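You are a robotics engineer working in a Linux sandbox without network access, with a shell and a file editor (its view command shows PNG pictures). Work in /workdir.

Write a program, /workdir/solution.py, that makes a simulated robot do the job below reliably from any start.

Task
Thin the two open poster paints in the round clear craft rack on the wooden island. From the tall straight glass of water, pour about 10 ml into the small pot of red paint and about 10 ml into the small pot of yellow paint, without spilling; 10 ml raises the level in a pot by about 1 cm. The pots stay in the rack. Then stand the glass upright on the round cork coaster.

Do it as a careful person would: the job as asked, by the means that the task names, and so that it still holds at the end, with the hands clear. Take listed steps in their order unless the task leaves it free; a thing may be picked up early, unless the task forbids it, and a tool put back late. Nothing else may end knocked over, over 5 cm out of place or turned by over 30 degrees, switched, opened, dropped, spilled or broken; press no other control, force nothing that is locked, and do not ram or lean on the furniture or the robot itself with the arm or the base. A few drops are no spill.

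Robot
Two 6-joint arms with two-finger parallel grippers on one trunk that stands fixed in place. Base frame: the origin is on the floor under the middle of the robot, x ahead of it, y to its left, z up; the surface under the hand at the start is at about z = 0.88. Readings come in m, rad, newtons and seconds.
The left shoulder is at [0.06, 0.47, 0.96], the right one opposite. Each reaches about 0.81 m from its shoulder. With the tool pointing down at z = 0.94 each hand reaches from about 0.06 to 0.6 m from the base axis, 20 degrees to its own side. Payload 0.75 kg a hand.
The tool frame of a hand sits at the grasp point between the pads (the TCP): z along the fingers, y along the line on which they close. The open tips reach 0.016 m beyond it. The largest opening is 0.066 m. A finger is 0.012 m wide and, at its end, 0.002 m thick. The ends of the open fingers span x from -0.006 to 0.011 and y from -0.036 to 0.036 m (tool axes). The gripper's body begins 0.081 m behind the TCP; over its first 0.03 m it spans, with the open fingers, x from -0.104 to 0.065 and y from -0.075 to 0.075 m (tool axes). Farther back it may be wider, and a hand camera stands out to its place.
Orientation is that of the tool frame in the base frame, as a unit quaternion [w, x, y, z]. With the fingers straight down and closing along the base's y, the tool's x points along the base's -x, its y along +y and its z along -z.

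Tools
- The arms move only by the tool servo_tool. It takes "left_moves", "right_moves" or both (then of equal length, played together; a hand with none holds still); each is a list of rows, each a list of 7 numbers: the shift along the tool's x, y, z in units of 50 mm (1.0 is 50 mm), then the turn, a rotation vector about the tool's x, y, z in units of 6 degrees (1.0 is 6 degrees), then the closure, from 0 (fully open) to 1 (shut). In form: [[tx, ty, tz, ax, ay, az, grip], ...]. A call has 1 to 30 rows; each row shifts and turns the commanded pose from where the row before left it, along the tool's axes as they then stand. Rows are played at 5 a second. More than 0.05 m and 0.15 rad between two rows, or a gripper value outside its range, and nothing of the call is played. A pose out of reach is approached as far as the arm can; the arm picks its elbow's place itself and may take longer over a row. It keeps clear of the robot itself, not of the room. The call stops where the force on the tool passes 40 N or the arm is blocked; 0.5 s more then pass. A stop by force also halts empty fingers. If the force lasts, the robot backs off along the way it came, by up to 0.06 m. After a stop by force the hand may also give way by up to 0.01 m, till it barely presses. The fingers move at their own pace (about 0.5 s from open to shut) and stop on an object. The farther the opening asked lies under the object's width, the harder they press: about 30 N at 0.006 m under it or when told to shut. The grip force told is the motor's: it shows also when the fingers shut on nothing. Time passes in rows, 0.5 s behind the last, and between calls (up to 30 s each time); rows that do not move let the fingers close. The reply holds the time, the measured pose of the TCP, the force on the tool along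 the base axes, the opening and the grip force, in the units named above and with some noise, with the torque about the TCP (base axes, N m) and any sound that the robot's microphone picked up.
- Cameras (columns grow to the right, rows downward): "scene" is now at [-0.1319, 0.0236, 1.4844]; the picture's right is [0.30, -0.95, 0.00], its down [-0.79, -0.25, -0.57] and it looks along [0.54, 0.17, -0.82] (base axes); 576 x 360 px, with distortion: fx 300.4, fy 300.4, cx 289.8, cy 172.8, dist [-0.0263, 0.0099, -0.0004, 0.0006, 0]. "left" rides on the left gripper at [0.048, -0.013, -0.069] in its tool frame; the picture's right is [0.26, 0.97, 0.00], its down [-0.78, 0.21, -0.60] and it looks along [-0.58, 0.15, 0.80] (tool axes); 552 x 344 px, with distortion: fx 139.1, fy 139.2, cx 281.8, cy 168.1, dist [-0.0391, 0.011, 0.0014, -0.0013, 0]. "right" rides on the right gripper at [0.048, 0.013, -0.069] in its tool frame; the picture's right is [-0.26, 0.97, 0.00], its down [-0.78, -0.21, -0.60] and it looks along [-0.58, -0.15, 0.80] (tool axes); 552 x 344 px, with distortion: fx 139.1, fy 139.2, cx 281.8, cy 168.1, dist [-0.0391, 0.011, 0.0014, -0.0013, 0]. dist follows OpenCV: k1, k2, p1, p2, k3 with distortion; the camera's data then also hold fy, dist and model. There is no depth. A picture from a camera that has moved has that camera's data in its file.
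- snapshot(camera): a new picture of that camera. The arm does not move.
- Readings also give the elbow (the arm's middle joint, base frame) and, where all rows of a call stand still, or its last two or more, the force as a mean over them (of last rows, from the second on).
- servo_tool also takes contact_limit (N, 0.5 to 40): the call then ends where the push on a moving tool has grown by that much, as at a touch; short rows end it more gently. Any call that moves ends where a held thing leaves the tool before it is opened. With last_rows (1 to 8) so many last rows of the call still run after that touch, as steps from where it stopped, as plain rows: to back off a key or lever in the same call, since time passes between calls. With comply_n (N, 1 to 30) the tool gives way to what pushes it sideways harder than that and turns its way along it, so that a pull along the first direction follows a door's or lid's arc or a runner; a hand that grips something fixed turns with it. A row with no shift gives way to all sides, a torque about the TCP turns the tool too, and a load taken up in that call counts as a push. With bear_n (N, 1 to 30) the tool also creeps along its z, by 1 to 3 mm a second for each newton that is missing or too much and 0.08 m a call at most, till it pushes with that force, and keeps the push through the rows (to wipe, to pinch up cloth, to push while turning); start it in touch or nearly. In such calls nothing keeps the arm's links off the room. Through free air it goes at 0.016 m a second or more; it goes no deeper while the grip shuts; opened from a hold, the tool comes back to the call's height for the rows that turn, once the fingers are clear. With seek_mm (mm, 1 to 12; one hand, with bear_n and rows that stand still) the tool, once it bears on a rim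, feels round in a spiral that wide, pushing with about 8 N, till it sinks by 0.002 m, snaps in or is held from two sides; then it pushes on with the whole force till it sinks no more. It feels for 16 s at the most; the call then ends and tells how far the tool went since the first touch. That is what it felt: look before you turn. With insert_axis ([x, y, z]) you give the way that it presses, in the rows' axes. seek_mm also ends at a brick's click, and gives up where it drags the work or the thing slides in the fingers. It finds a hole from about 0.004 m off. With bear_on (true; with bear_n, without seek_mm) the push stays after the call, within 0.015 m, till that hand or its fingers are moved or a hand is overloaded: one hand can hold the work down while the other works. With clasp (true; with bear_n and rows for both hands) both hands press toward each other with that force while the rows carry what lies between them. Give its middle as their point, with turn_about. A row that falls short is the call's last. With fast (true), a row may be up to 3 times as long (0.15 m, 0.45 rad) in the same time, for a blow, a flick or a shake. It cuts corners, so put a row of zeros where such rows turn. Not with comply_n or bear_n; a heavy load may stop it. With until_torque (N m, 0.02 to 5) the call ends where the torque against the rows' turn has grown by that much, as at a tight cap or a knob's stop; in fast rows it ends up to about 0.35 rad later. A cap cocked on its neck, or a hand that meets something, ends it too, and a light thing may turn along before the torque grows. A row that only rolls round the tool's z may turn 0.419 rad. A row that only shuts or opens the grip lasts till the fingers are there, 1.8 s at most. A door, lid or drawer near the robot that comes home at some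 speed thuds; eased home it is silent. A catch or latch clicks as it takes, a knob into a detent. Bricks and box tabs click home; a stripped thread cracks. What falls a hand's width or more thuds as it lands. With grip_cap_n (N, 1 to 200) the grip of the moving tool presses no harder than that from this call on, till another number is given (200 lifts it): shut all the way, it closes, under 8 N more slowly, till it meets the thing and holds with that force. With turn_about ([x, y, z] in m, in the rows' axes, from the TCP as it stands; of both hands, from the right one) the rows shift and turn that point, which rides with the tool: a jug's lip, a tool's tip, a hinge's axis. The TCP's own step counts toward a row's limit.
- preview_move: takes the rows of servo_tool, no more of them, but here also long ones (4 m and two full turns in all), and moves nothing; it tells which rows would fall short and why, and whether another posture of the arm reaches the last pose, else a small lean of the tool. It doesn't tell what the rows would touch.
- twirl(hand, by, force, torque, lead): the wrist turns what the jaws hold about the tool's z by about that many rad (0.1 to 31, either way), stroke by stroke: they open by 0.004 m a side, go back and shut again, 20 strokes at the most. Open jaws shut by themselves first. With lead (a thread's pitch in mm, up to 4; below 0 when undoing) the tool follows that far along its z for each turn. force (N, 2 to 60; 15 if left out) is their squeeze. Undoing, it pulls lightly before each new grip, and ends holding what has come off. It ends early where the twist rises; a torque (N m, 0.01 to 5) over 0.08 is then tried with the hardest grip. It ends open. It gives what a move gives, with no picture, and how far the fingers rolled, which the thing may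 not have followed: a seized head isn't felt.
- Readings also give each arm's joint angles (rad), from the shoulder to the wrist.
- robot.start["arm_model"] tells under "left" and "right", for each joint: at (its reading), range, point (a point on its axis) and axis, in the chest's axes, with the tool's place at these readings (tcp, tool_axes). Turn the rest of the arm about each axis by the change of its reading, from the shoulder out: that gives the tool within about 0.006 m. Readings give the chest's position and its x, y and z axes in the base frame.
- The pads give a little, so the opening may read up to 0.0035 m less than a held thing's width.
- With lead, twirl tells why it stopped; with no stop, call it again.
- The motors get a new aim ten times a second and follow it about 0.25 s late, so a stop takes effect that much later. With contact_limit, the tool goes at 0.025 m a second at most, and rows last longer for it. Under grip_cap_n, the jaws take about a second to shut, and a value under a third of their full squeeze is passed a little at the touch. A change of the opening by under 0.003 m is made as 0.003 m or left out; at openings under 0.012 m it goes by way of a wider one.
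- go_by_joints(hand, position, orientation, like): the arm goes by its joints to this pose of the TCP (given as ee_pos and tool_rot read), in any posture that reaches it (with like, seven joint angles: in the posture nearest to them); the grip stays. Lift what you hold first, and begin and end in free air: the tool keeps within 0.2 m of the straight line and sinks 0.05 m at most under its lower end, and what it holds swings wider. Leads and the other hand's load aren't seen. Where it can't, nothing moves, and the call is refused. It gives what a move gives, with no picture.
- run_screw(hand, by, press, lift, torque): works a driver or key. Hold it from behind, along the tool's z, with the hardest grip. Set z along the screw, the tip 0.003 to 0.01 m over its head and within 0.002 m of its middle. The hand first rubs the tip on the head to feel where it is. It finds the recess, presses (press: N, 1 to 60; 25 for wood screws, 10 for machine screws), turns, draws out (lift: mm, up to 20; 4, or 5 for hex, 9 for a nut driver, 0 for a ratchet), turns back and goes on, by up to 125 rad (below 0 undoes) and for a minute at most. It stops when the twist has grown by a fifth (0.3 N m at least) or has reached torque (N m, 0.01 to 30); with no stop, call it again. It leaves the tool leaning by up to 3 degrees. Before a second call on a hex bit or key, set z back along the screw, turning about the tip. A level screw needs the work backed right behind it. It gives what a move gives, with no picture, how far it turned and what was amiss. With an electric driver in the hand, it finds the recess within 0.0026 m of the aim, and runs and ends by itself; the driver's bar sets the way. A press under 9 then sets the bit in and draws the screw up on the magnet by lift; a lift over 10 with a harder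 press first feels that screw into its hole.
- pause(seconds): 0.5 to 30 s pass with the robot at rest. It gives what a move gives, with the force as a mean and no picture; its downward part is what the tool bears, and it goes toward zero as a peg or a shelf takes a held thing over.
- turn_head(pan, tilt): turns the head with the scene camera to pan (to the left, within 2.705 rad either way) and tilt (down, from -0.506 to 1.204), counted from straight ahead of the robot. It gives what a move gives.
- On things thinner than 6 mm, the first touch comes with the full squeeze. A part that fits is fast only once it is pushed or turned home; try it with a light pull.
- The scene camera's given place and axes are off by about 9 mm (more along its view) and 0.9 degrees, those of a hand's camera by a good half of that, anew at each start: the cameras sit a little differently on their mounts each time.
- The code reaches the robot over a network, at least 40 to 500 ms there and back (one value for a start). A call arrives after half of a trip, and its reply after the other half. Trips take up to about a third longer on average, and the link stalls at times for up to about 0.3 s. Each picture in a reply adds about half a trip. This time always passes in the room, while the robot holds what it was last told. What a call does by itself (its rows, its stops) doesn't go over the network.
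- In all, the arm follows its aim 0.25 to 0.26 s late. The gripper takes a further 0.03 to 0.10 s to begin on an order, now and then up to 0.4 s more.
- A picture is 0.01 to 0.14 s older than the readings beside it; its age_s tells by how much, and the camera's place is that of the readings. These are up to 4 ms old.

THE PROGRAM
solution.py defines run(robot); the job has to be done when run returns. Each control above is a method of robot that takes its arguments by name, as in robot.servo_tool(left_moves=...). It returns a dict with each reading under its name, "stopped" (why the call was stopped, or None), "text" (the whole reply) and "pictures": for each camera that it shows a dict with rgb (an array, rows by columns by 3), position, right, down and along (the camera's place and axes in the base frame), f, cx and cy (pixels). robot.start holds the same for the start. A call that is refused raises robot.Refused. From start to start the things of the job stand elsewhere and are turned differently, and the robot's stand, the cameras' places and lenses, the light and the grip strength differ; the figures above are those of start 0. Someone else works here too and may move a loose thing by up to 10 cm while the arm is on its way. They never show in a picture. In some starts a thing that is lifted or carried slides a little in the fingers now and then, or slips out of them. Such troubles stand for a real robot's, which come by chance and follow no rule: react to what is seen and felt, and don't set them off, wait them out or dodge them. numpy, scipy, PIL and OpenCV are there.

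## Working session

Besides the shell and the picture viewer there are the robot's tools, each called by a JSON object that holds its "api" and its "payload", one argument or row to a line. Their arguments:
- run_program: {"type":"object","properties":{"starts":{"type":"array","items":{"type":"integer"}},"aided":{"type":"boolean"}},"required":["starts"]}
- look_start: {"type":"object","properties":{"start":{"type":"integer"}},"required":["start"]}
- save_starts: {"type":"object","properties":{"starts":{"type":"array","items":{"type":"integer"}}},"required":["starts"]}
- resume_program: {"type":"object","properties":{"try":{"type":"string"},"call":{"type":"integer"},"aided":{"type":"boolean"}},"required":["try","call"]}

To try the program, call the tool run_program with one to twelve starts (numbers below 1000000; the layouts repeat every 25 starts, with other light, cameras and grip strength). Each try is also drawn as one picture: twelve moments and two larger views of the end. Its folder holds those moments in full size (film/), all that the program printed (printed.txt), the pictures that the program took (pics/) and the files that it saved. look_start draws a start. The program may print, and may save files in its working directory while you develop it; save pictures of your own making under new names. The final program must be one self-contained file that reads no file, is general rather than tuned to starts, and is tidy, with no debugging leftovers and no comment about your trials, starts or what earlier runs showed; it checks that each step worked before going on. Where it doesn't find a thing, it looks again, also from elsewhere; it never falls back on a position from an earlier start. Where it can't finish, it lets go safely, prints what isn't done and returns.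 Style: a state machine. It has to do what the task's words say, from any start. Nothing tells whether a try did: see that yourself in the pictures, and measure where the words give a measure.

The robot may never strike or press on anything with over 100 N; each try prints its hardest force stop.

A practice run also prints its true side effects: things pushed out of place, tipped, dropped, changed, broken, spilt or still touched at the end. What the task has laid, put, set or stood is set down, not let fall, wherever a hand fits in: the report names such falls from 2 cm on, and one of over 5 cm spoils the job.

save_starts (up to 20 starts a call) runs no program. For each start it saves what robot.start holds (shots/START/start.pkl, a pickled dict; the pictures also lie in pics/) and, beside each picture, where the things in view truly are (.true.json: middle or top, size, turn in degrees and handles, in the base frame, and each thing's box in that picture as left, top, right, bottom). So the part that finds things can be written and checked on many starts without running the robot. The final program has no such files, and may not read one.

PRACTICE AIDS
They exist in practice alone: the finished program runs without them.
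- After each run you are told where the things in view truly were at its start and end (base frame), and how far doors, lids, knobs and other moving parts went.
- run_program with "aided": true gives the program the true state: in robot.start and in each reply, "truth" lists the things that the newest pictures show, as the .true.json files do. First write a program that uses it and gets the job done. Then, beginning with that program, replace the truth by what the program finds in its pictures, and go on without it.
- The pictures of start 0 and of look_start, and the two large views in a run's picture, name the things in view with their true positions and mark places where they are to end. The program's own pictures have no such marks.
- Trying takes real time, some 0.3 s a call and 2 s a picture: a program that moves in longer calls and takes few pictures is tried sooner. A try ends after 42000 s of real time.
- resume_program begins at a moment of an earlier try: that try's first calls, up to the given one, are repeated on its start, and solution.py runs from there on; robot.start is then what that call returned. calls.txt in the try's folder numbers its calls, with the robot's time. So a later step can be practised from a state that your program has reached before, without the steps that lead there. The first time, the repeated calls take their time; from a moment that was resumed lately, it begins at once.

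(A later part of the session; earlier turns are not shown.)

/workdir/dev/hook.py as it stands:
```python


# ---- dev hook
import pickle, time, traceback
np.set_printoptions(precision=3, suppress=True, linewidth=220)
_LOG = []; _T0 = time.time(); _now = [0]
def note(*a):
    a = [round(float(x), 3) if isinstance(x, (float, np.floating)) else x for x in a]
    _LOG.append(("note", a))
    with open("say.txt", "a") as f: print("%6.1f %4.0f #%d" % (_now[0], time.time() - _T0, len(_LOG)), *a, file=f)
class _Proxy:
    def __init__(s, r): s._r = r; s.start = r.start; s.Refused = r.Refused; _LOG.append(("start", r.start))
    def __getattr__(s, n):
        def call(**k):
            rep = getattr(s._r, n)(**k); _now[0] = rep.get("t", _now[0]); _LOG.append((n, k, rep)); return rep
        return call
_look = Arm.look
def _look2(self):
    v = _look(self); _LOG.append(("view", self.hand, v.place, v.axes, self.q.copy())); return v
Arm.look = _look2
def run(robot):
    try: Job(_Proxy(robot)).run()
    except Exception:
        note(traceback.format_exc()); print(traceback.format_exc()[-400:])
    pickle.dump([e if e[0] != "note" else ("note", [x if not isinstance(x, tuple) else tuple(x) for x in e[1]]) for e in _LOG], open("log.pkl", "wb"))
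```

View /workdir/dev/s.png

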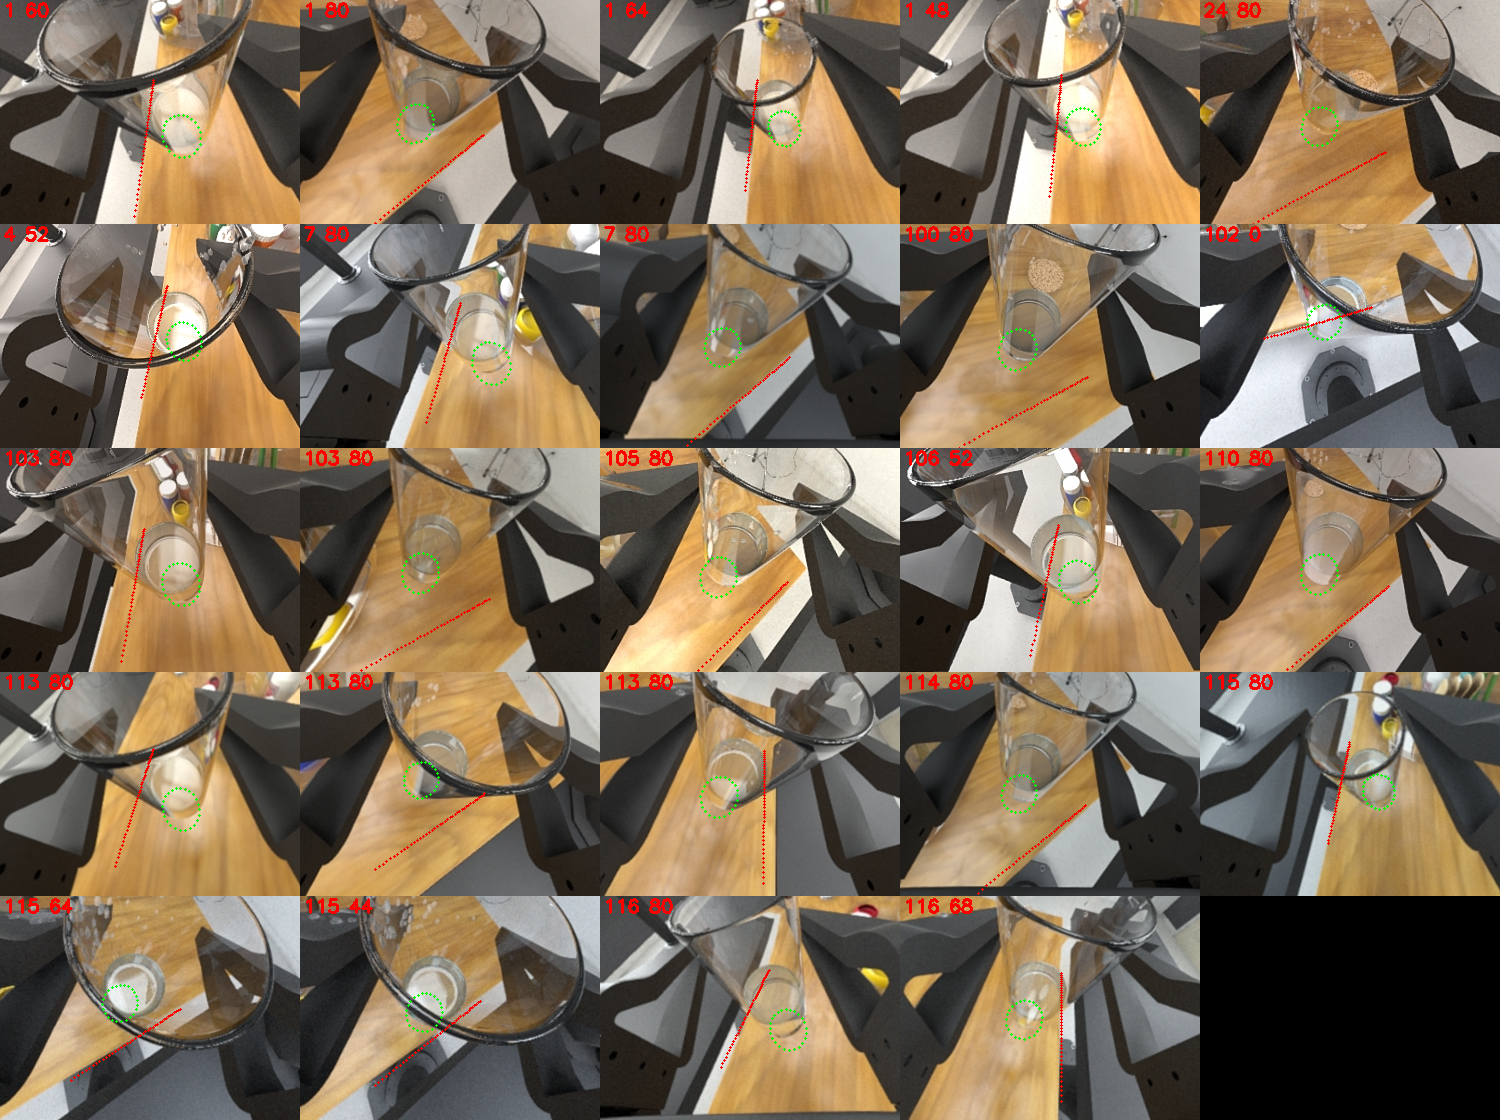

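```bash
cd /workdir/dev && wc -l src/*.py pour_wet.txt hook.py && cat src/60_job.py
```

```text
  104 src/10_base.py
   70 src/20_kin.py
  192 src/30_vision.py
  274 src/32_close.py
  253 src/40_plan.py
   81 src/45_dose.py
  136 src/50_arm.py
  473 src/60_job.py
   34 pour_wet.txt
   25 hook.py
 1642 total
# ---------------------------------------------------------------- the job

HEAD_POSES = ((-0.05, 0.85), (-0.4, 0.75), (0.3, 0.9), (-0.15, 0.6), (-0.2, 1.1))
GLASS_SEEN, COASTER_SEEN, CORK_SEEN = 0.62, 0.35, 0.38
OUTLINE_SEEN, OUTLINE_KEPT, POT_SEEN, POT_KEPT = 0.4, 0.3, 0.33, 0.2
MOST_TROUBLES, MOST_STEPS = 14, 200


class Job:
    """The state machine. Each state is a method that returns the next state, or None at the end.

    survey -> choose -> take -> choose -> aim -> read_level <-> pour, the same for the
    second pot, then choose -> set_on_coaster -> finish

    Where one arm does not reach both the glass and the next place, or the glass has slid in the
    fingers, stand_aside sets it on the table to be taken anew. Trouble in a state leads to recover.
    """

    def __init__(self, robot):
        self.robot = robot
        self.arms = {hand: Arm(robot, hand) for hand in SIDE}
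        self.world, self.bare, self.home = None, [], None
        self.arm, self.hold, self.up = None, None, UP
        self.to_thin, self.pourers, self.doses = ["red", "yellow"], {}, {}
        self.way, self.mouth, self.pot_up = None, None, UP
        self.stale = self.doubtful = self.on_coaster = False
        self.troubles, self.relayed = 0, False

    def run(self):
        state, steps = self.survey, 0
        while state is not None:
            note("STATE", state.__name__)
            steps += 1
            try:
                state = self.give_up if steps == MOST_STEPS else state()
            except (Trouble, self.robot.Refused) as trouble:
                print(f"{state.__name__}: {trouble}")
                note("TROUBLE", str(trouble))
                self.troubles += 1
                state = self.recover if self.troubles < MOST_TROUBLES else self.give_up

    # ------------------------------------------------------------ states

    def survey(self):
        """With the arms out of the way, finds the rack, the glass and the coaster with the head's camera."""
        for arm in self.arms.values():
            if self.hold is not None and arm is self.arm:
                self.hold_aside()
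            else:
                self.park(arm)
        world = None
        for pan, tilt in HEAD_POSES:
            self.robot.turn_head(pan=pan, tilt=tilt)
            view = View(self.robot.snapshot(camera="scene")["pictures"]["scene"])
            rack = None if world else find_rack(view)
            if rack:
                world, self.bare = World(*rack), bare_spots(view)
            if world and world.glass is None and self.hold is None:
                foot, score = find_glass(view, world.pivot)
                note("glass", foot, score)
                world.glass = foot if score > GLASS_SEEN else None
            if world and world.coaster is None:
                spot, score = find_coaster(view, world.pivot)
                note("coaster from head", spot, score)
                world.coaster = spot if score > COASTER_SEEN else None
            found = world and (world.glass is not None or self.hold is not None)
            if found and world.coaster is not None:
                break
        if not found:
            raise Trouble("the rack or the standing glass was not found")
        if self.world is not None:
            world.shift(self.world.offset)
        self.world, self.stale = world, False
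        return self.choose

    def choose(self):
        """Decides which arm does what next."""
        dose = self.doses.get(self.to_thin[0]) if self.to_thin else None
        if dose and dose.over():
            print(f"The {self.to_thin.pop(0)} paint has got about {dose.given():.1f} ml.")
        hand = self.pourer(self.to_thin[0]) if self.to_thin else "right"
        if self.hold is None:
            self.arm = self.arms[hand]
            if self.stance_score(hand, self.world.glass) < (0.0 if self.relayed else 0.014):
                self.arm = max(self.arms.values(), key=lambda arm: self.stance_score(arm.hand, self.world.glass))
            return self.take
        if self.arm.hand != hand or self.to_thin and not fit_to_pour(self.hold):
            return self.stand_aside
        return self.aim if self.to_thin else self.set_on_coaster

    def take(self):
        """Takes the glass under its rim and lifts it."""
        arm, world = self.arm, self.world
        if arm.grip:
            arm.set_grip(0.0)
        rim, axis = self.sight_glass(self.taking_stance())
        stance = self.taking_stance()
        self.go(arm, stance.before)
        rim, axis = self.standing_glass(arm.look(), rim, axis, 0.04)
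        for distance, looks in ((0.045, 1), (0.03, 4), (0.018, 1), (0.0, 1)):
            for _ in range(looks):
                axes = turn_onto(UP, axis) @ standing_pose(USUAL_HOLD, world.glass, stance.azimuth)[1]
                place = stand_off(rim - axes @ USUAL_HOLD.rim, stance.azimuth, distance)
                arm.settle(place, axes, tries=1 if distance else 2, pace=0.2)
                rim, axis = self.standing_glass(arm.look(), rim, axis, 0.018)
                note("aside", (rim - GRIP_UNDER_RIM * axis - arm.place) @ arm.axes * 1e3)
                if abs((rim - GRIP_UNDER_RIM * axis - arm.place) @ arm.axes[:, 1]) < 0.0013:
                    break
        if norm(rim - arm.place - arm.axes @ USUAL_HOLD.rim) > 0.01:
            raise Trouble("the glass is not between the fingers")
        self.hold = Hold((rim - arm.place) @ arm.axes, axis @ arm.axes)
        self.on_coaster = self.relayed = False
        arm.set_grip(1.0)
        self.check_hold()
        self.up = arm.axes @ self.hold.axis
        world.shift((arm.place + arm.axes @ self.hold.rim - GLASS_HEIGHT * UP - world.glass) * UP)
        self.home, world.glass = world.glass - world.offset, None
        for rise in (0.025, LIFT - 0.025):
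            arm.glide(arm.place + rise * UP, arm.axes)
            self.check_hold()
        return self.choose

    def aim(self):
        """Brings the glass, tilted short of pouring, to the pot, correcting by the pot's picture on the way down."""
        arm, colour = self.arm, self.to_thin[0]
        way = self.pouring_way(colour)
        self.go(arm, way.hover)
        mouth, up = self.sight_pot(colour), UP
        if not fit_to_pour(self.hold):
            return self.choose
        self.world.shift(mouth - self.world.pots[colour])
        way = self.pouring_way(colour, near=way)
        for above in (0.06, 0.025, 0.008, 0.0, 0.0, 0.0, 0.0):
            hold = self.hold
            place, axes = pouring_pose(hold, mouth, way.azimuth, way.spin, way.height, up)
            arm.settle(raised(arm.hand, hold, place, axes, above), tilted(hold, axes, READY_TILT, up), 1 if above else 2)
            view = self.check_hold()
            if slid(hold, self.hold):
                raise Trouble("the glass slid in the fingers")
            if arm.borne:
                note("borne", way.height)
                way = way._replace(height=way.height + 0.008)
            mouth, axis, seen = fit_pot(self.past_glass(view), colour, mouth, up, 0.015)
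            note("pot", colour, mouth * 1e3, axis[:2] / DEG, seen)
            if seen < (POT_KEPT if colour in self.doses else POT_SEEN):
                raise Trouble(f"the {colour} pot was lost from sight")
            up = unit(up + 0.4 * (axis - up))
            self.way, self.mouth, self.pot_up = way, mouth, up
            miss = self.lip_miss(mouth)
            note("miss", miss * 1e3)
            if above == 0 and norm(miss[:2]) < 0.002 and -0.002 < miss[2] < 0.004 and not arm.borne:
                break
        if norm(miss[:2]) > 0.004 or not -0.003 < miss[2] < 0.007 or arm.borne:
            raise Trouble(f"the lip could not be brought over the {colour} pot")
        if colour in self.doses:
            self.doses[colour].unsettle(1.5 * DEG)
        arm.relax()
        arm.roll(np.array([0.4, 0.8, 1.0]) * roll_for(self.hold, arm.aimed_axes(), REST_TILT, up))
        return self.read_level

POUR_STATE

    def stand_aside(self):
        """Stands the glass on bare table, where the arm that is needed next can take it."""
        arm, world = self.arm, self.world
        taker = self.pourer(self.to_thin[0]) if self.to_thin else "right"
        spots = np.vstack([self.home, self.bare]) + world.offset
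        clear = (spots[:, 0] < world.pivot[0] + 0.03) & (spots[:, 1] < world.pivot[1])
        clear &= norm((spots - world.pivot)[:, :2]) > RACK_RADIUS + 0.065
        if world.coaster is not None:
            clear &= norm((spots - world.coaster)[:, :2]) > COASTER_RADIUS + 0.06
        clear[0] = True
        spots = spots[clear]
        farther = spots + 0.03 * unit(across(spots - shoulder(taker), UP)) * (taker != arm.hand)
        scores = [min(self.stance_score(arm.hand, spot, self.hold), self.stance_score(taker, spot),
                      max(self.stance_score(taker, far), 0.01)) - 0.01 * norm(spot - spots[0])
                  for spot, far in zip(spots, farther)]
        foot = spots[np.argmax(scores)]
        note("relay", foot, max(scores), len(spots))
        if max(scores) < 0:
            self.stale = True
            raise Trouble("no bare place on the table can be reached")
        stance = self.setting_stance(foot)
        self.go(arm, stance.above)
        self.lower(foot, stance)
        self.let_go(stance)
        self.relayed = True
        return self.choose if taker == arm.hand else self.survey

    def set_on_coaster(self):
        """Stands the glass on the middle of the coaster."""
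        arm, world = self.arm, self.world
        if world.coaster is None:
            self.stale = True
            raise Trouble("the coaster was not found")
        stance = self.setting_stance(world.coaster)
        self.go(arm, stance.above)
        expected = world.coaster
        self.sight_coaster(0.13)
        if norm(world.coaster - expected) > 0.04:
            return self.set_on_coaster
        arm.settle(*self.upright_pose(world.coaster + 0.05 * UP, stance.azimuth), tries=1)
        self.sight_coaster(0.03)
        for last in (False, False, True):
            foot = self.lower(world.coaster, stance)
            world.coaster = at_height(world.coaster, foot[2])
            self.sight_coaster(0.025)
            note("touch", (world.coaster - foot) * 1e3)
            if last or norm(world.coaster - foot) < 0.008:
                break
            arm.glide(arm.place + 0.03 * UP, arm.axes)
        spot, score = find_coaster_below(self.let_go(stance), world.glass, 0.06)
        note("placed", (spot - world.glass) * 1e3, score)
        if score < CORK_SEEN or norm(spot - world.glass) > 0.016:
            raise Trouble("the glass does not stand on the coaster's middle")
        self.on_coaster = True
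        return self.finish

    def recover(self):
        """Backs away from whatever went wrong and starts again from a fresh look."""
        arm = self.arm
        if self.hold is not None:
            self.rise()
            self.check_hold()
            return self.survey if self.stale else self.choose
        if arm is not None and arm.place[2] < TABLE + 0.19:
            arm.set_grip(0.0)
            arm.glide(arm.place - STAND_OFF * arm.axes[:, 2], arm.axes)
        return self.survey

    def give_up(self):
        """Sets the glass down where it came from, if it is still held."""
        try:
            if self.hold is not None:
                self.rise()
                foot = self.home + self.world.offset
                stance = self.setting_stance(foot)
                self.go(self.arm, stance.above)
                self.lower(foot, stance)
                self.let_go(stance)
        except (Trouble, self.robot.Refused) as trouble:
            print(f"give_up: {trouble}")
        return self.finish

    def finish(self):
        """Takes the hands away and tells what is not done."""
        for arm in self.arms.values():
            try:
                if self.hold is None or arm is not self.arm:
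                    self.park(arm)
            except (Trouble, self.robot.Refused) as trouble:
                print(f"finish: {trouble}")
        undone = [f"the {colour} paint has not got its 10 ml" for colour in ("red", "yellow")
                  if colour not in self.doses or not self.doses[colour].enough()]
        undone += [] if self.on_coaster else ["the glass is not on the coaster"]
        print("Not done: " + "; ".join(undone) if undone else "Both paints are thinned and the glass is on the coaster.")

    # ------------------------------------------------------------ choices

    def pourer(self, colour):
        """The hand that pours into a pot: the right one, which also reaches the coaster, unless the left does far better."""
        if colour not in self.pourers:
            scores = {hand: max((way.score for way in plan_pours(self.world, hand, USUAL_HOLD, colour)), default=-1)
                      for hand in SIDE}
            note("pourer", colour, scores)
            if max(scores.values()) == -1:
                self.stale = True
                raise Trouble(f"neither arm reaches the {colour} pot")
            left_holds = self.hold is not None and self.arm.hand == "left"
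            self.pourers[colour] = "right" if scores["right"] + (0.003 if left_holds else 0.004) > scores["left"] else "left"
        return self.pourers[colour]

    def stance_score(self, hand, foot, hold=USUAL_HOLD):
        return max((way.score for way in plan_stances(self.world, hand, hold, foot)), default=-1)

    def taking_stance(self):
        """The stance for taking the glass that leaves the wrist wound the right way for the pours to come."""
        arm = self.arm
        pours = [plan_pours(self.world, arm.hand, USUAL_HOLD, colour) for colour in self.to_thin
                 if self.pourer(colour) == arm.hand]

        def worth(stance):
            total = stance.score - 0.001 * effort(arm.q, stance.before)
            for ways in pours:
                total += max((way.score - 0.002 * effort(stance.above, way.hover) for way in ways[:40]
                              if same_winding(stance.above, way.hover)), default=-0.03)
            return total

        stances = plan_stances(self.world, arm.hand, USUAL_HOLD, self.world.glass)
        if not stances:
            raise Trouble("the glass cannot be reached")
        note("stance", max(stances, key=worth))
        return max(stances, key=worth)

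    def setting_stance(self, foot):
        arm = self.arm
        stances = [way for way in plan_stances(self.world, arm.hand, self.hold, foot) if same_winding(arm.q, way.above)]
        if not stances:
            raise Trouble("the place for the glass cannot be reached")
        return max(stances, key=lambda way: way.score - 0.002 * effort(arm.q, way.above))

    def pouring_way(self, colour, near=None):
        arm = self.arm
        ways = [way for way in plan_pours(self.world, arm.hand, self.hold, colour) if same_winding(arm.q, way.hover)
                and (near is None or way.flip == near.flip and np.abs(way.hover - near.hover).max() < 0.5)]
        if not ways and near is None:
            self.pourers[colour] = "left" if arm.hand == "right" else "right"
            raise Trouble(f"the {arm.hand} arm has no clear way to the {colour} pot")
        way = max(ways, key=lambda way: way.score - 0.001 * effort(arm.q, way.hover), default=near)
        note("way", way.azimuth / DEG, way.spin / DEG, way.height, way.flip, way.score * 1e3)
        return way

    # ------------------------------------------------------------ looking

    def sight_glass(self, stance):
        """Finds the glass anew from above with the hand's camera, and returns its rim and axis."""
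        arm, world = self.arm, self.world
        looks = [inverse(arm.hand, world.glass + 0.26 * UP - back * heading(stance.azimuth),
                         side_grip_axes(stance.azimuth, pitch * DEG), stance.flip)
                 for back, pitch in ((0.13, 40), (0.11, 30), (0.09, 20), (0.07, 12))]
        looks = [q for q, spare in looks if spare > SPARE_REACH and same_winding(q, stance.before) and q[2] < 2.6
                 and ((q > JOINT_LOW + 0.1) & (q < JOINT_HIGH - 0.1)).all() and world.clearance(arm.hand, q) > 0.035]
        for look in looks[:2] or [stance.above]:
            self.go(arm, look)
            view = arm.look()
            rim, axis, score = fit_standing_glass(view, world.glass + GLASS_HEIGHT * UP, UP, 0.06)
            note("sight", (rim - GLASS_HEIGHT * UP - world.glass) * 1e3, axis[:2] / DEG, score, water_shows(view, rim, axis))
            if score > OUTLINE_SEEN and water_shows(view, rim, axis):
                off = (rim - world.glass) * [1, 1, 0]
                self.doubtful = norm(off) > 0.028 and not self.doubtful
                if self.doubtful:
                    raise Trouble("the glass may have been moved")
                world.shift(off)
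                return rim, axis
        raise Trouble("the hand's camera does not show the glass")

    def standing_glass(self, view, rim, axis, reach):
        """Rim and axis of the standing glass, measured anew."""
        rim, new_axis, score = fit_standing_glass(view, rim, axis, reach)
        note("rim", rim * 1e3, new_axis[:2] / DEG, score, water_shows(view, rim, new_axis))
        if (score < (OUTLINE_KEPT if water_shows(view, rim, new_axis) else OUTLINE_SEEN)
                or angle_between(new_axis, UP) > 14 * DEG):
            raise Trouble("the glass does not stand where it was seen")
        self.world.glass = at_height(rim, self.world.glass[2])
        return rim, unit(axis + new_axis)

    def check_hold(self):
        """Makes sure that the glass is in the fingers and measures how it sits there. Returns the picture."""
        arm = self.arm
        for sunk in (0.0, 0.03, 0.0):
            if not 0.05 < arm.gap < 0.064:
                self.hold = None
                raise Trouble("the glass is not in the fingers")
            view = arm.look()
            rim, axis, score = fit_held_glass(arm.in_tool(view), self.hold.rim - sunk * self.hold.axis, self.hold.axis)
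            note("hold", rim * 1e3, axis / DEG, score)
            if score > OUTLINE_SEEN:
                seen, known = Hold(rim, axis), self.hold
                self.hold = seen if slid(known, seen) else Hold((rim + known.rim) / 2, unit(axis + known.axis))
                return view
        raise Trouble("the held glass was not made out")

    def past_glass(self, view):
        arm = self.arm
        return view.behind(glass_mask(view, arm.place + arm.axes @ self.hold.rim, arm.axes @ self.hold.axis))

    def sight_pot(self, colour):
        """The pot's mouth as the hand's camera finds it from high above."""
        arm, expected = self.arm, self.world.pots[colour]
        start, ahead = arm.place, unit(across(arm.axes[:, 2], UP))
        for shift in (0 * UP, 0.02 * UP - 0.035 * ahead, 0.03 * np.cross(UP, ahead), -0.03 * np.cross(UP, ahead)):
            arm.settle(drawn_in(arm.hand, start + shift, arm.axes), arm.axes, tries=1)
            view = self.past_glass(self.check_hold())
            for guess in (expected, at_height(find_pot(view, colour, expected, 0.08)[0], expected[2])):
                mouth, _, seen = fit_pot(view, colour, guess, UP, 0.045)
                note("sight pot", (mouth - expected) * 1e3, seen)
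                if seen > (POT_KEPT if colour in self.doses else POT_SEEN) and norm(mouth - expected) < 0.07:
                    return mouth
        self.stale = True
        raise Trouble(f"the hand's camera does not show the {colour} pot")

    def sight_coaster(self, reach):
        """Finds the coaster under the held glass anew."""
        spot, score = find_coaster_below(self.past_glass(self.check_hold()), self.world.coaster, reach)
        note("coaster", spot * 1e3, score)
        if score < CORK_SEEN:
            self.stale = True
            raise Trouble("the coaster is not under the glass")
        self.world.coaster = spot

    def lip_miss(self, mouth):
        """How far the lip would be from its planned place if the glass were now rolled to the tilt for pouring."""
        up = self.pot_up
        axes = tilted(self.hold, self.arm.axes, POUR_TILT, up)
        axis = axes @ self.hold.axis
        lip = self.arm.place + axes @ self.hold.rim - GLASS_RADIUS * unit(across(up, axis))
        return lip - (mouth + self.way.height * up - LIP_BACK * unit(across(axis, up)))

    # ------------------------------------------------------------ moving

    def go(self, arm, goal):
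        hold = self.hold if arm is self.arm else None
        route = plan_route(self.world, arm.hand, hold, arm.q, goal)
        note("route", arm.hand, arm.q, route)
        if route is None:
            raise Trouble(f"the {arm.hand} arm has no clear way")
        arm.travel(route, 1.0 if hold is None else 0.7)

    def park(self, arm):
        if arm.place[2] < TABLE + 0.24:
            arm.glide(drawn_in(arm.hand, at_height(arm.place, TABLE + 0.25), arm.axes), arm.axes, 0.7)
        if np.abs(arm.q - PARKED).max() > 0.15:
            if self.world is None:
                arm.travel([PARKED])
            else:
                self.go(arm, PARKED)

    def hold_aside(self):
        """Holds the glass up at the arm's own side, out of the head's view of the table."""
        arm = self.arm
        aside = [inverse(arm.hand, *standing_pose(self.hold, shoulder(arm.hand) + [0.36, 0, 0.1], azimuth), flip)[0]
                 for azimuth, flip in grid((-0.6, 0.6), (1, -1))]
        self.go(arm, min(aside, key=lambda q: effort(arm.q, q) + 10 * (not same_winding(arm.q, q))))

    def rise(self):
        """Rolls the held glass back from a pouring tilt and takes it up, clear of the rack."""
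        arm, hold = self.arm, self.hold
        if tilt_of(hold, arm.axes, self.pot_up) > READY_TILT + 2 * DEG:
            arm.roll(np.array([0.3, 0.6, 0.85, 1.0]) * roll_for(hold, arm.axes, READY_TILT, self.pot_up))
        place, axes = arm.place, arm.axes
        height = TABLE + 0.21 + self.world.offset[2] - place[2]
        if height > 0.03:
            arm.glide(place + 0.03 * UP, axes)
            easier = tilted(hold, axes, HOVER_TILT) if tilt_of(hold, axes) > HOVER_TILT else axes
            arm.glide(raised(arm.hand, hold, place, easier, height), easier, 0.5)

    def upright_pose(self, foot, azimuth):
        """Tool pose for the glass upright on a spot, by the vertical that was measured when it was taken."""
        axes = turn_onto(UP, self.up) @ standing_pose(self.hold, foot, azimuth)[1]
        return foot + GLASS_HEIGHT * self.up - axes @ self.hold.rim, axes

    def lower(self, foot, stance):
        """Lowers the glass on to a spot until it is borne, and returns where its foot then is."""
        arm = self.arm
        self.check_hold()
        arm.settle(*self.upright_pose(foot + 0.03 * UP, stance.azimuth), tries=2)
        place, axes = self.upright_pose(foot, stance.azimuth)
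        arm.glide(place + 0.018 * UP, axes, 0.15)
        stalled = 0
        while stalled < (1 if arm.borne else 3):
            height, (aim_place, aim_axes) = arm.place[2], forward(arm.hand, arm.aim)[:2]
            arm.play(np.array([arm.solve(aim_place - s * UP, aim_axes) for s in (0.002, 0.004, 0.006)]))
            note("lower", (arm.place - place) * 1e3, arm.borne)
            stalled = stalled + 1 if height - arm.place[2] < 0.002 else 0
            if arm.place[2] < place[2] - 0.04 or aim_place[2] < place[2] - 0.08:
                raise Trouble("the glass did not come to stand")
        return arm.place + arm.axes @ (self.hold.rim - GLASS_HEIGHT * self.hold.axis)

    def let_go(self, stance):
        """Lets go of the standing glass and backs away. Returns a picture of what lies round it."""
        arm = self.arm
        rim, axis = arm.place + arm.axes @ self.hold.rim, arm.axes @ self.hold.axis
        arm.set_grip(0.0)
        self.hold, self.world.glass = None, rim - GLASS_HEIGHT * UP
        arm.glide(stand_off(arm.place, stance.azimuth, STAND_OFF), arm.axes, 0.2)
        view = arm.look()
        rim, axis = self.standing_glass(view, rim, axis, 0.015)
        self.world.glass = rim - GLASS_HEIGHT * axis
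        return view.behind(glass_mask(view, rim, axis))


def run(robot):
    Job(robot).run()
```

```bash
cd /workdir/dev && cat src/10_base.py src/50_arm.py pour_wet.txt hook.py
```

```text
"""Thins the red and the yellow poster paint from the glass of water, then stands the glass on its coaster.

The glass is held just under its rim with the hand's camera above it. That camera then sees
the rim, the pot's mouth and the level in the pot in one picture, and the pour is steered by it.
Lengths are in metres and angles in radians unless a name or a comment says otherwise.
"""
from collections import namedtuple

import cv2
import numpy as np
from scipy.ndimage import map_coordinates
from scipy.optimize import least_squares
from scipy.spatial.transform import Rotation

DEG = np.pi / 180
UP = np.array([0.0, 0.0, 1.0])

# Sizes of the things of the job.
TABLE = 0.88
GLASS_RADIUS, GLASS_HEIGHT, RIM_RADIUS = 0.031, 0.15, 0.030
WATER_RADIUS, WATER_FOOT = 0.027, 0.145
COASTER_RADIUS, COASTER_TOP = 0.05, TABLE + 0.006
POT_RADIUS, POT_SHOULDER, POT_NECK, POT_MOUTH, POT_BORE = 0.0205, 0.0043, 0.0138, 0.0153, 0.018
POT_TOP = TABLE + 0.064
LID_TOP, LOOSE_LID_TOP, TALL_THINGS_TOP = TABLE + 0.077, TABLE + 0.014, TABLE + 0.32
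TRUNK_FRONT, TRUNK_TOP = 0.15, TABLE + 0.015

# The rack, in its own axes with the origin on its pivot: a low front with the pots, a tall back.
RACK_RADIUS, RACK_FRONT_TOP, RACK_DIVIDER = 0.138, TABLE + 0.06, -0.038
RACK_WALL_TOP, RACK_CONTENTS_TOP = TABLE + 0.125, TABLE + 0.2
RACK_YELLOW = np.array([-0.077, -0.080, 0.0])
RACK_LIDS = np.array([[-0.101, -0.037, 0.0], [-0.108, 0.010, 0.0], [-0.060, -0.020, 0.0]])


class Trouble(Exception):
    """A step did not work."""


# ---------------------------------------------------------------- geometry

def norm(v):
    return np.linalg.norm(v, axis=-1)


def unit(v):
    v = np.asarray(v, float)
    return v / np.maximum(norm(v), 1e-12)[..., None]


def across(v, axis):
    """The part of v at right angles to a unit axis."""
    return v - (v * axis).sum(-1, keepdims=True) * axis


def angle_between(a, b):
    return np.arccos(np.clip((a * b).sum(-1), -1, 1))


def turn(vector):
    return Rotation.from_rotvec(vector).as_matrix()


def turn_vector(matrix):
    return Rotation.from_matrix(matrix).as_rotvec()


def turn_onto(a, b):
    """The smallest turn that takes unit vector a to unit vector b."""
    return turn(unit(np.cross(a, b)) * angle_between(a, b))


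def about(axis, angle):
    """Turns about a coordinate axis (0, 1 or 2), for any array of angles."""
    angle = np.asarray(angle, float)
    i, j = (axis + 1) % 3, (axis + 2) % 3
    m = np.zeros(angle.shape + (3, 3))
    m[..., axis, axis] = 1
    m[..., i, i] = m[..., j, j] = np.cos(angle)
    m[..., j, i] = np.sin(angle)
    m[..., i, j] = -np.sin(angle)
    return m


def heading(angle):
    return about(2, angle)[..., 0]


def at_height(point, z):
    return np.array([point[0], point[1], z])


def grid(*axes):
    """All combinations of the values on the axes, one a row."""
    return np.stack(np.meshgrid(*axes, indexing="ij"), -1).reshape(-1, len(axes))


def circle(centre, axis, radius, count):
    """Points on a circle, and the tangents there."""
    e1 = unit(np.cross(axis, [0.1, 1.0, 0.2]))
    e2 = np.cross(axis, e1)
    t = np.linspace(0, 2 * np.pi, count, endpoint=False)[:, None]
    return centre + radius * (np.cos(t) * e1 + np.sin(t) * e2), np.cos(t) * e2 - np.sin(t) * e1


# ---------------------------------------------------------------- moving an arm

TOUCH_FORCE = 6.5  # Newtons upward: more than the joints' friction alone makes of the reading.


class Arm:
    """One arm with its camera.

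    The joints are soft and stick: each stays anywhere in a band round its aim and is dragged
    along by the band's edge. Aims are set off by these bands, and the readings correct them.
    """

    def __init__(self, robot, hand):
        self.robot, self.hand = robot, hand
        self.grip, self.drift = 0.0, np.zeros(6)
        self.read(robot.start)
        self.aim = self.q
        seen = View(robot.start["pictures"][hand])
        self.mount = View(seen.picture, (seen.place - self.place) @ self.axes, seen.axes @ self.axes)
        self.fingers, self.calibrated = None, False

    def read(self, reply):
        self.time = reply["t"]
        self.q = np.delete(np.array(reply[self.hand + "_joint angles"], float), 2)
        self.place, self.axes = forward(self.hand, self.q)[:2]
        self.gap = reply[self.hand + "_finger_gap"]
        self.borne = reply[self.hand + "_ft_force"][2] > TOUCH_FORCE

    def band(self, q):
        """Middle and half width of each joint's band. The shoulder's grow with its load."""
        elbow, tool = outreach(q)
        middle, half = np.zeros(q.shape) + self.drift, np.zeros(q.shape) + [0.0035, 0.007, 0.0065, 0.004, 0.004, 0.005]
        middle[..., 1] += 0.04 * elbow + (0.022 + 0.018 * self.grip) * tool - 0.009
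        half[..., 1] += 0.017 * elbow + (0.014 + 0.005 * self.grip) * tool
        return middle, half

    def solve(self, place, axes):
        """The posture for a tool pose that is nearest to the present one."""
        postures = [inverse(self.hand, place, axes, flip)[0] for flip in (1, -1)]
        postures = [self.q + (q - self.q + np.pi) % (2 * np.pi) - np.pi for q in postures]
        return min(postures, key=lambda q: np.abs(q - self.q).sum())

    def play(self, aims):
        """Sends up to 30 aims as rows of the servo tool."""
        before = self.q
        places, axes = forward(self.hand, np.vstack([self.aim, aims]))[:2]
        shifts = np.einsum("nji,nj->ni", axes[:-1], np.diff(places, axis=0))
        turns = turn_vector(np.swapaxes(axes[:-1], 1, 2) @ axes[1:])
        rows = np.column_stack([shifts / 0.05, turns / (6 * DEG), np.full(len(aims), self.grip)])
        reply = self.robot.servo_tool(**{self.hand + "_moves": rows.tolist()})
        self.read(reply)
        self.aim = self.solve(places[-1], axes[-1])
        note("play", self.hand, len(aims), self.q, (self.q - self.aim) * 1e3, self.gap, reply["stopped"])
        if reply["stopped"]:
            self.aim, self.drift = self.q, np.zeros(6)
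            raise Trouble(f"the {self.hand} arm was stopped: {reply['stopped']}")
        middle, half = self.band(self.q)
        place, axes = forward(self.hand, self.aim + middle)[:2]
        if "out of reach" in reply["text"] or norm(self.place - place) > 0.06 or norm(turn_vector(self.axes.T @ axes)) > 0.2:
            self.aim = self.q - middle
            raise Trouble(f"the {self.hand} arm fell short of its aim")
        if not self.borne:
            off, moved = self.q - self.aim - middle, np.sign(self.q - before) * (np.abs(self.q - before) > 0.0025)
            self.drift = np.clip(self.drift + np.where(moved, off + moved * half, off - np.clip(off, -half, half)), -0.06, 0.06)

    def follow(self, posture_at, pace):
        """Moves along a path given as a function of 0..1, starting and ending gently. Pace 1 is a brisk move.

        Joints that are to move first take up their play.
        """
        q = posture_at(np.linspace(0, 1, 21))
        if ((q[-1] < JOINT_LOW + 0.03) | (q[-1] > JOINT_HIGH - 0.03)).any():
            raise Trouble(f"the {self.hand} arm would run into a joint's stop")
        places, axes = forward(self.hand, q)[:2]
        need = max(norm(np.diff(places, axis=0)).max() / 0.03, np.abs(np.diff(q, axis=0)).max() / 0.13,
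                   norm(turn_vector(np.swapaxes(axes[:-1], 1, 2) @ axes[1:])).max() / 0.11) * 20 * 1.5 / pace
        pieces = int(need // 27) + 1
        s = np.linspace(0, 1, max(3, int(np.ceil(need / pieces))) + 1)[1:]
        for piece in range(pieces):
            path = posture_at((piece + s * s * (3 - 2 * s)) / pieces)
            (middle, half), way = self.band(path), path[-1] - self.q
            aims = np.where(np.abs(way) > 0.002, path - middle + np.sign(way) * half,
                            path - self.q + self.aim - middle + self.band(self.q)[0])
            first = min(int(norm(np.diff(forward(self.hand, np.stack([self.aim, aims[0]]))[0], axis=0))[0] / 0.03), 3)
            self.play(np.vstack([np.linspace(self.aim, aims[0], first + 2)[1:-1], aims]))

    def travel(self, route, pace=1.0):
        """Goes through postures on straight lines in joint space."""
        for goal in route:
            start = self.q
            self.follow(lambda s: start + np.outer(s, goal - start), pace)
            if np.abs(self.q - goal).max() > 0.4:
                raise Trouble(f"the {self.hand} wrist took another posture than planned")

    def glide(self, place, axes, pace=0.3):
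        """Moves the tool to a pose on a straight line."""
        start, start_axes, rotation = self.place, self.axes, turn_vector(self.axes.T @ axes)
        self.follow(lambda shares: np.array([self.solve(start + s * (place - start), start_axes @ turn(s * rotation))
                                             for s in shares]), pace)

    def settle(self, place, axes, tries=3, pace=0.3):
        """Glides to a pose and corrects what the joints leave over."""
        for _ in range(tries):
            if norm(self.place - place) < 0.0015 and norm(turn_vector(self.axes.T @ axes)) < 0.015:
                break
            self.glide(place, axes, pace)

    def aimed_axes(self):
        """The tool's axes as they would be if the last joint stood at its aim."""
        return forward(self.hand, np.r_[self.q[:5], self.aim[5]])[1]

    def roll(self, angles):
        """Turns the last joint alone through angles, one for each row, counted from its aim."""
        self.play(self.aim + np.outer(angles, [0, 0, 0, 0, 0, SIDE[self.hand]]))

    def relax(self):
        """Sets the aims to the middle of their bands, so that the joints do not creep."""
        self.play(np.r_[(self.q - self.band(self.q)[0])[:5], self.aim[5]][None])

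    def set_grip(self, closure):
        self.grip = closure
        self.play(np.tile(self.aim, (4, 1)))

    def in_tool(self, view):
        return View(view.picture, self.mount.place, self.mount.axes)

    def look(self):
        """A new picture of the hand's camera. The first one, with open fingers, corrects the camera's mount."""
        picture = self.robot.snapshot(camera=self.hand)["pictures"][self.hand]
        if not self.calibrated:
            self.mount, self.calibrated = fit_mount(View(picture, self.mount.place, self.mount.axes)), True
            self.fingers = finger_mask(self.mount)
            note("mount", self.hand, self.mount.place * 1e3)
        return View(picture, self.place + self.axes @ self.mount.place, self.mount.axes @ self.axes.T, self.fingers)


    def read_level(self):
        """With the glass rolled back, reads how much water the pot has got and decides whether it needs more."""
        colour, hold = self.to_thin[0], self.hold
        dose = self.doses.get(colour)
        view = self.past_glass(self.check_hold())
        if not slid(hold, self.hold):
            self.hold = hold
        elif dose:
            dose.unsettle(DEG)
        self.mouth, _, seen = fit_pot(view, colour, self.mouth, self.pot_up)
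        note("gauge", self.mouth * 1e3, self.pot_up[:2] / DEG, seen)
        level = read_wall(view, self.mouth, self.pot_up)
        if seen < POT_KEPT or level is None or dose is None and (level.depth or 0) < 0.007:
            raise Trouble(f"the level in the {colour} pot does not show")
        dose = self.doses.setdefault(colour, Dose(level))
        dose.read(level)
        note("cycle", colour, dose.peak / DEG, (level.depth or 0) * 1e3, dose.amounts.std(), level.shade - dose.dry.shade, dose.given(), dose.onset.mean() / DEG, tilt_of(self.hold, self.arm.axes, self.pot_up) / DEG, self.lip_miss(self.mouth) * 1e3)
        if dose.over():
            self.rise()
            return self.choose
        return self.pour

    def pour(self):
        """Tips one portion into the pot, after bringing the lip back over it if the arm has sagged or the glass slid."""
        arm, colour = self.arm, self.to_thin[0]
        dose, miss = self.doses[colour], self.lip_miss(self.mouth)
        if norm(miss) > 0.01 or not fit_to_pour(self.hold):
            raise Trouble(f"the lip is no longer over the {colour} pot")
        if norm(miss[:2]) > 0.003 or not -0.003 < miss[2] < 0.004:
            arm.settle(arm.place - miss, arm.axes, tries=2)
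            arm.relax()
            dose.unsettle(0.3 * DEG)
        arm.roll(roll_for(self.hold, arm.aimed_axes(), dose.next_tilts(), self.pot_up))
        return self.read_level


# ---- dev hook
import pickle, time, traceback
np.set_printoptions(precision=3, suppress=True, linewidth=220)
_LOG = []; _T0 = time.time(); _now = [0]
def note(*a):
    a = [round(float(x), 3) if isinstance(x, (float, np.floating)) else x for x in a]
    _LOG.append(("note", a))
    with open("say.txt", "a") as f: print("%6.1f %4.0f #%d" % (_now[0], time.time() - _T0, len(_LOG)), *a, file=f)
class _Proxy:
    def __init__(s, r): s._r = r; s.start = r.start; s.Refused = r.Refused; _LOG.append(("start", r.start))
    def __getattr__(s, n):
        def call(**k):
            rep = getattr(s._r, n)(**k); _now[0] = rep.get("t", _now[0]); _LOG.append((n, k, rep)); return rep
        return call
_look = Arm.look
def _look2(self):
    v = _look(self); _LOG.append(("view", self.hand, v.place, v.axes, self.q.copy())); return v
Arm.look = _look2
def run(robot):
    try: Job(_Proxy(robot)).run()
    except Exception:
        note(traceback.format_exc()); print(traceback.format_exc()[-400:])
    pickle.dump([e if e[0] != "note" else ("note", [x if not isinstance(x, tuple) else tuple(x) for x in e[1]]) for e in _LOG], open("log.pkl", "wb"))
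```

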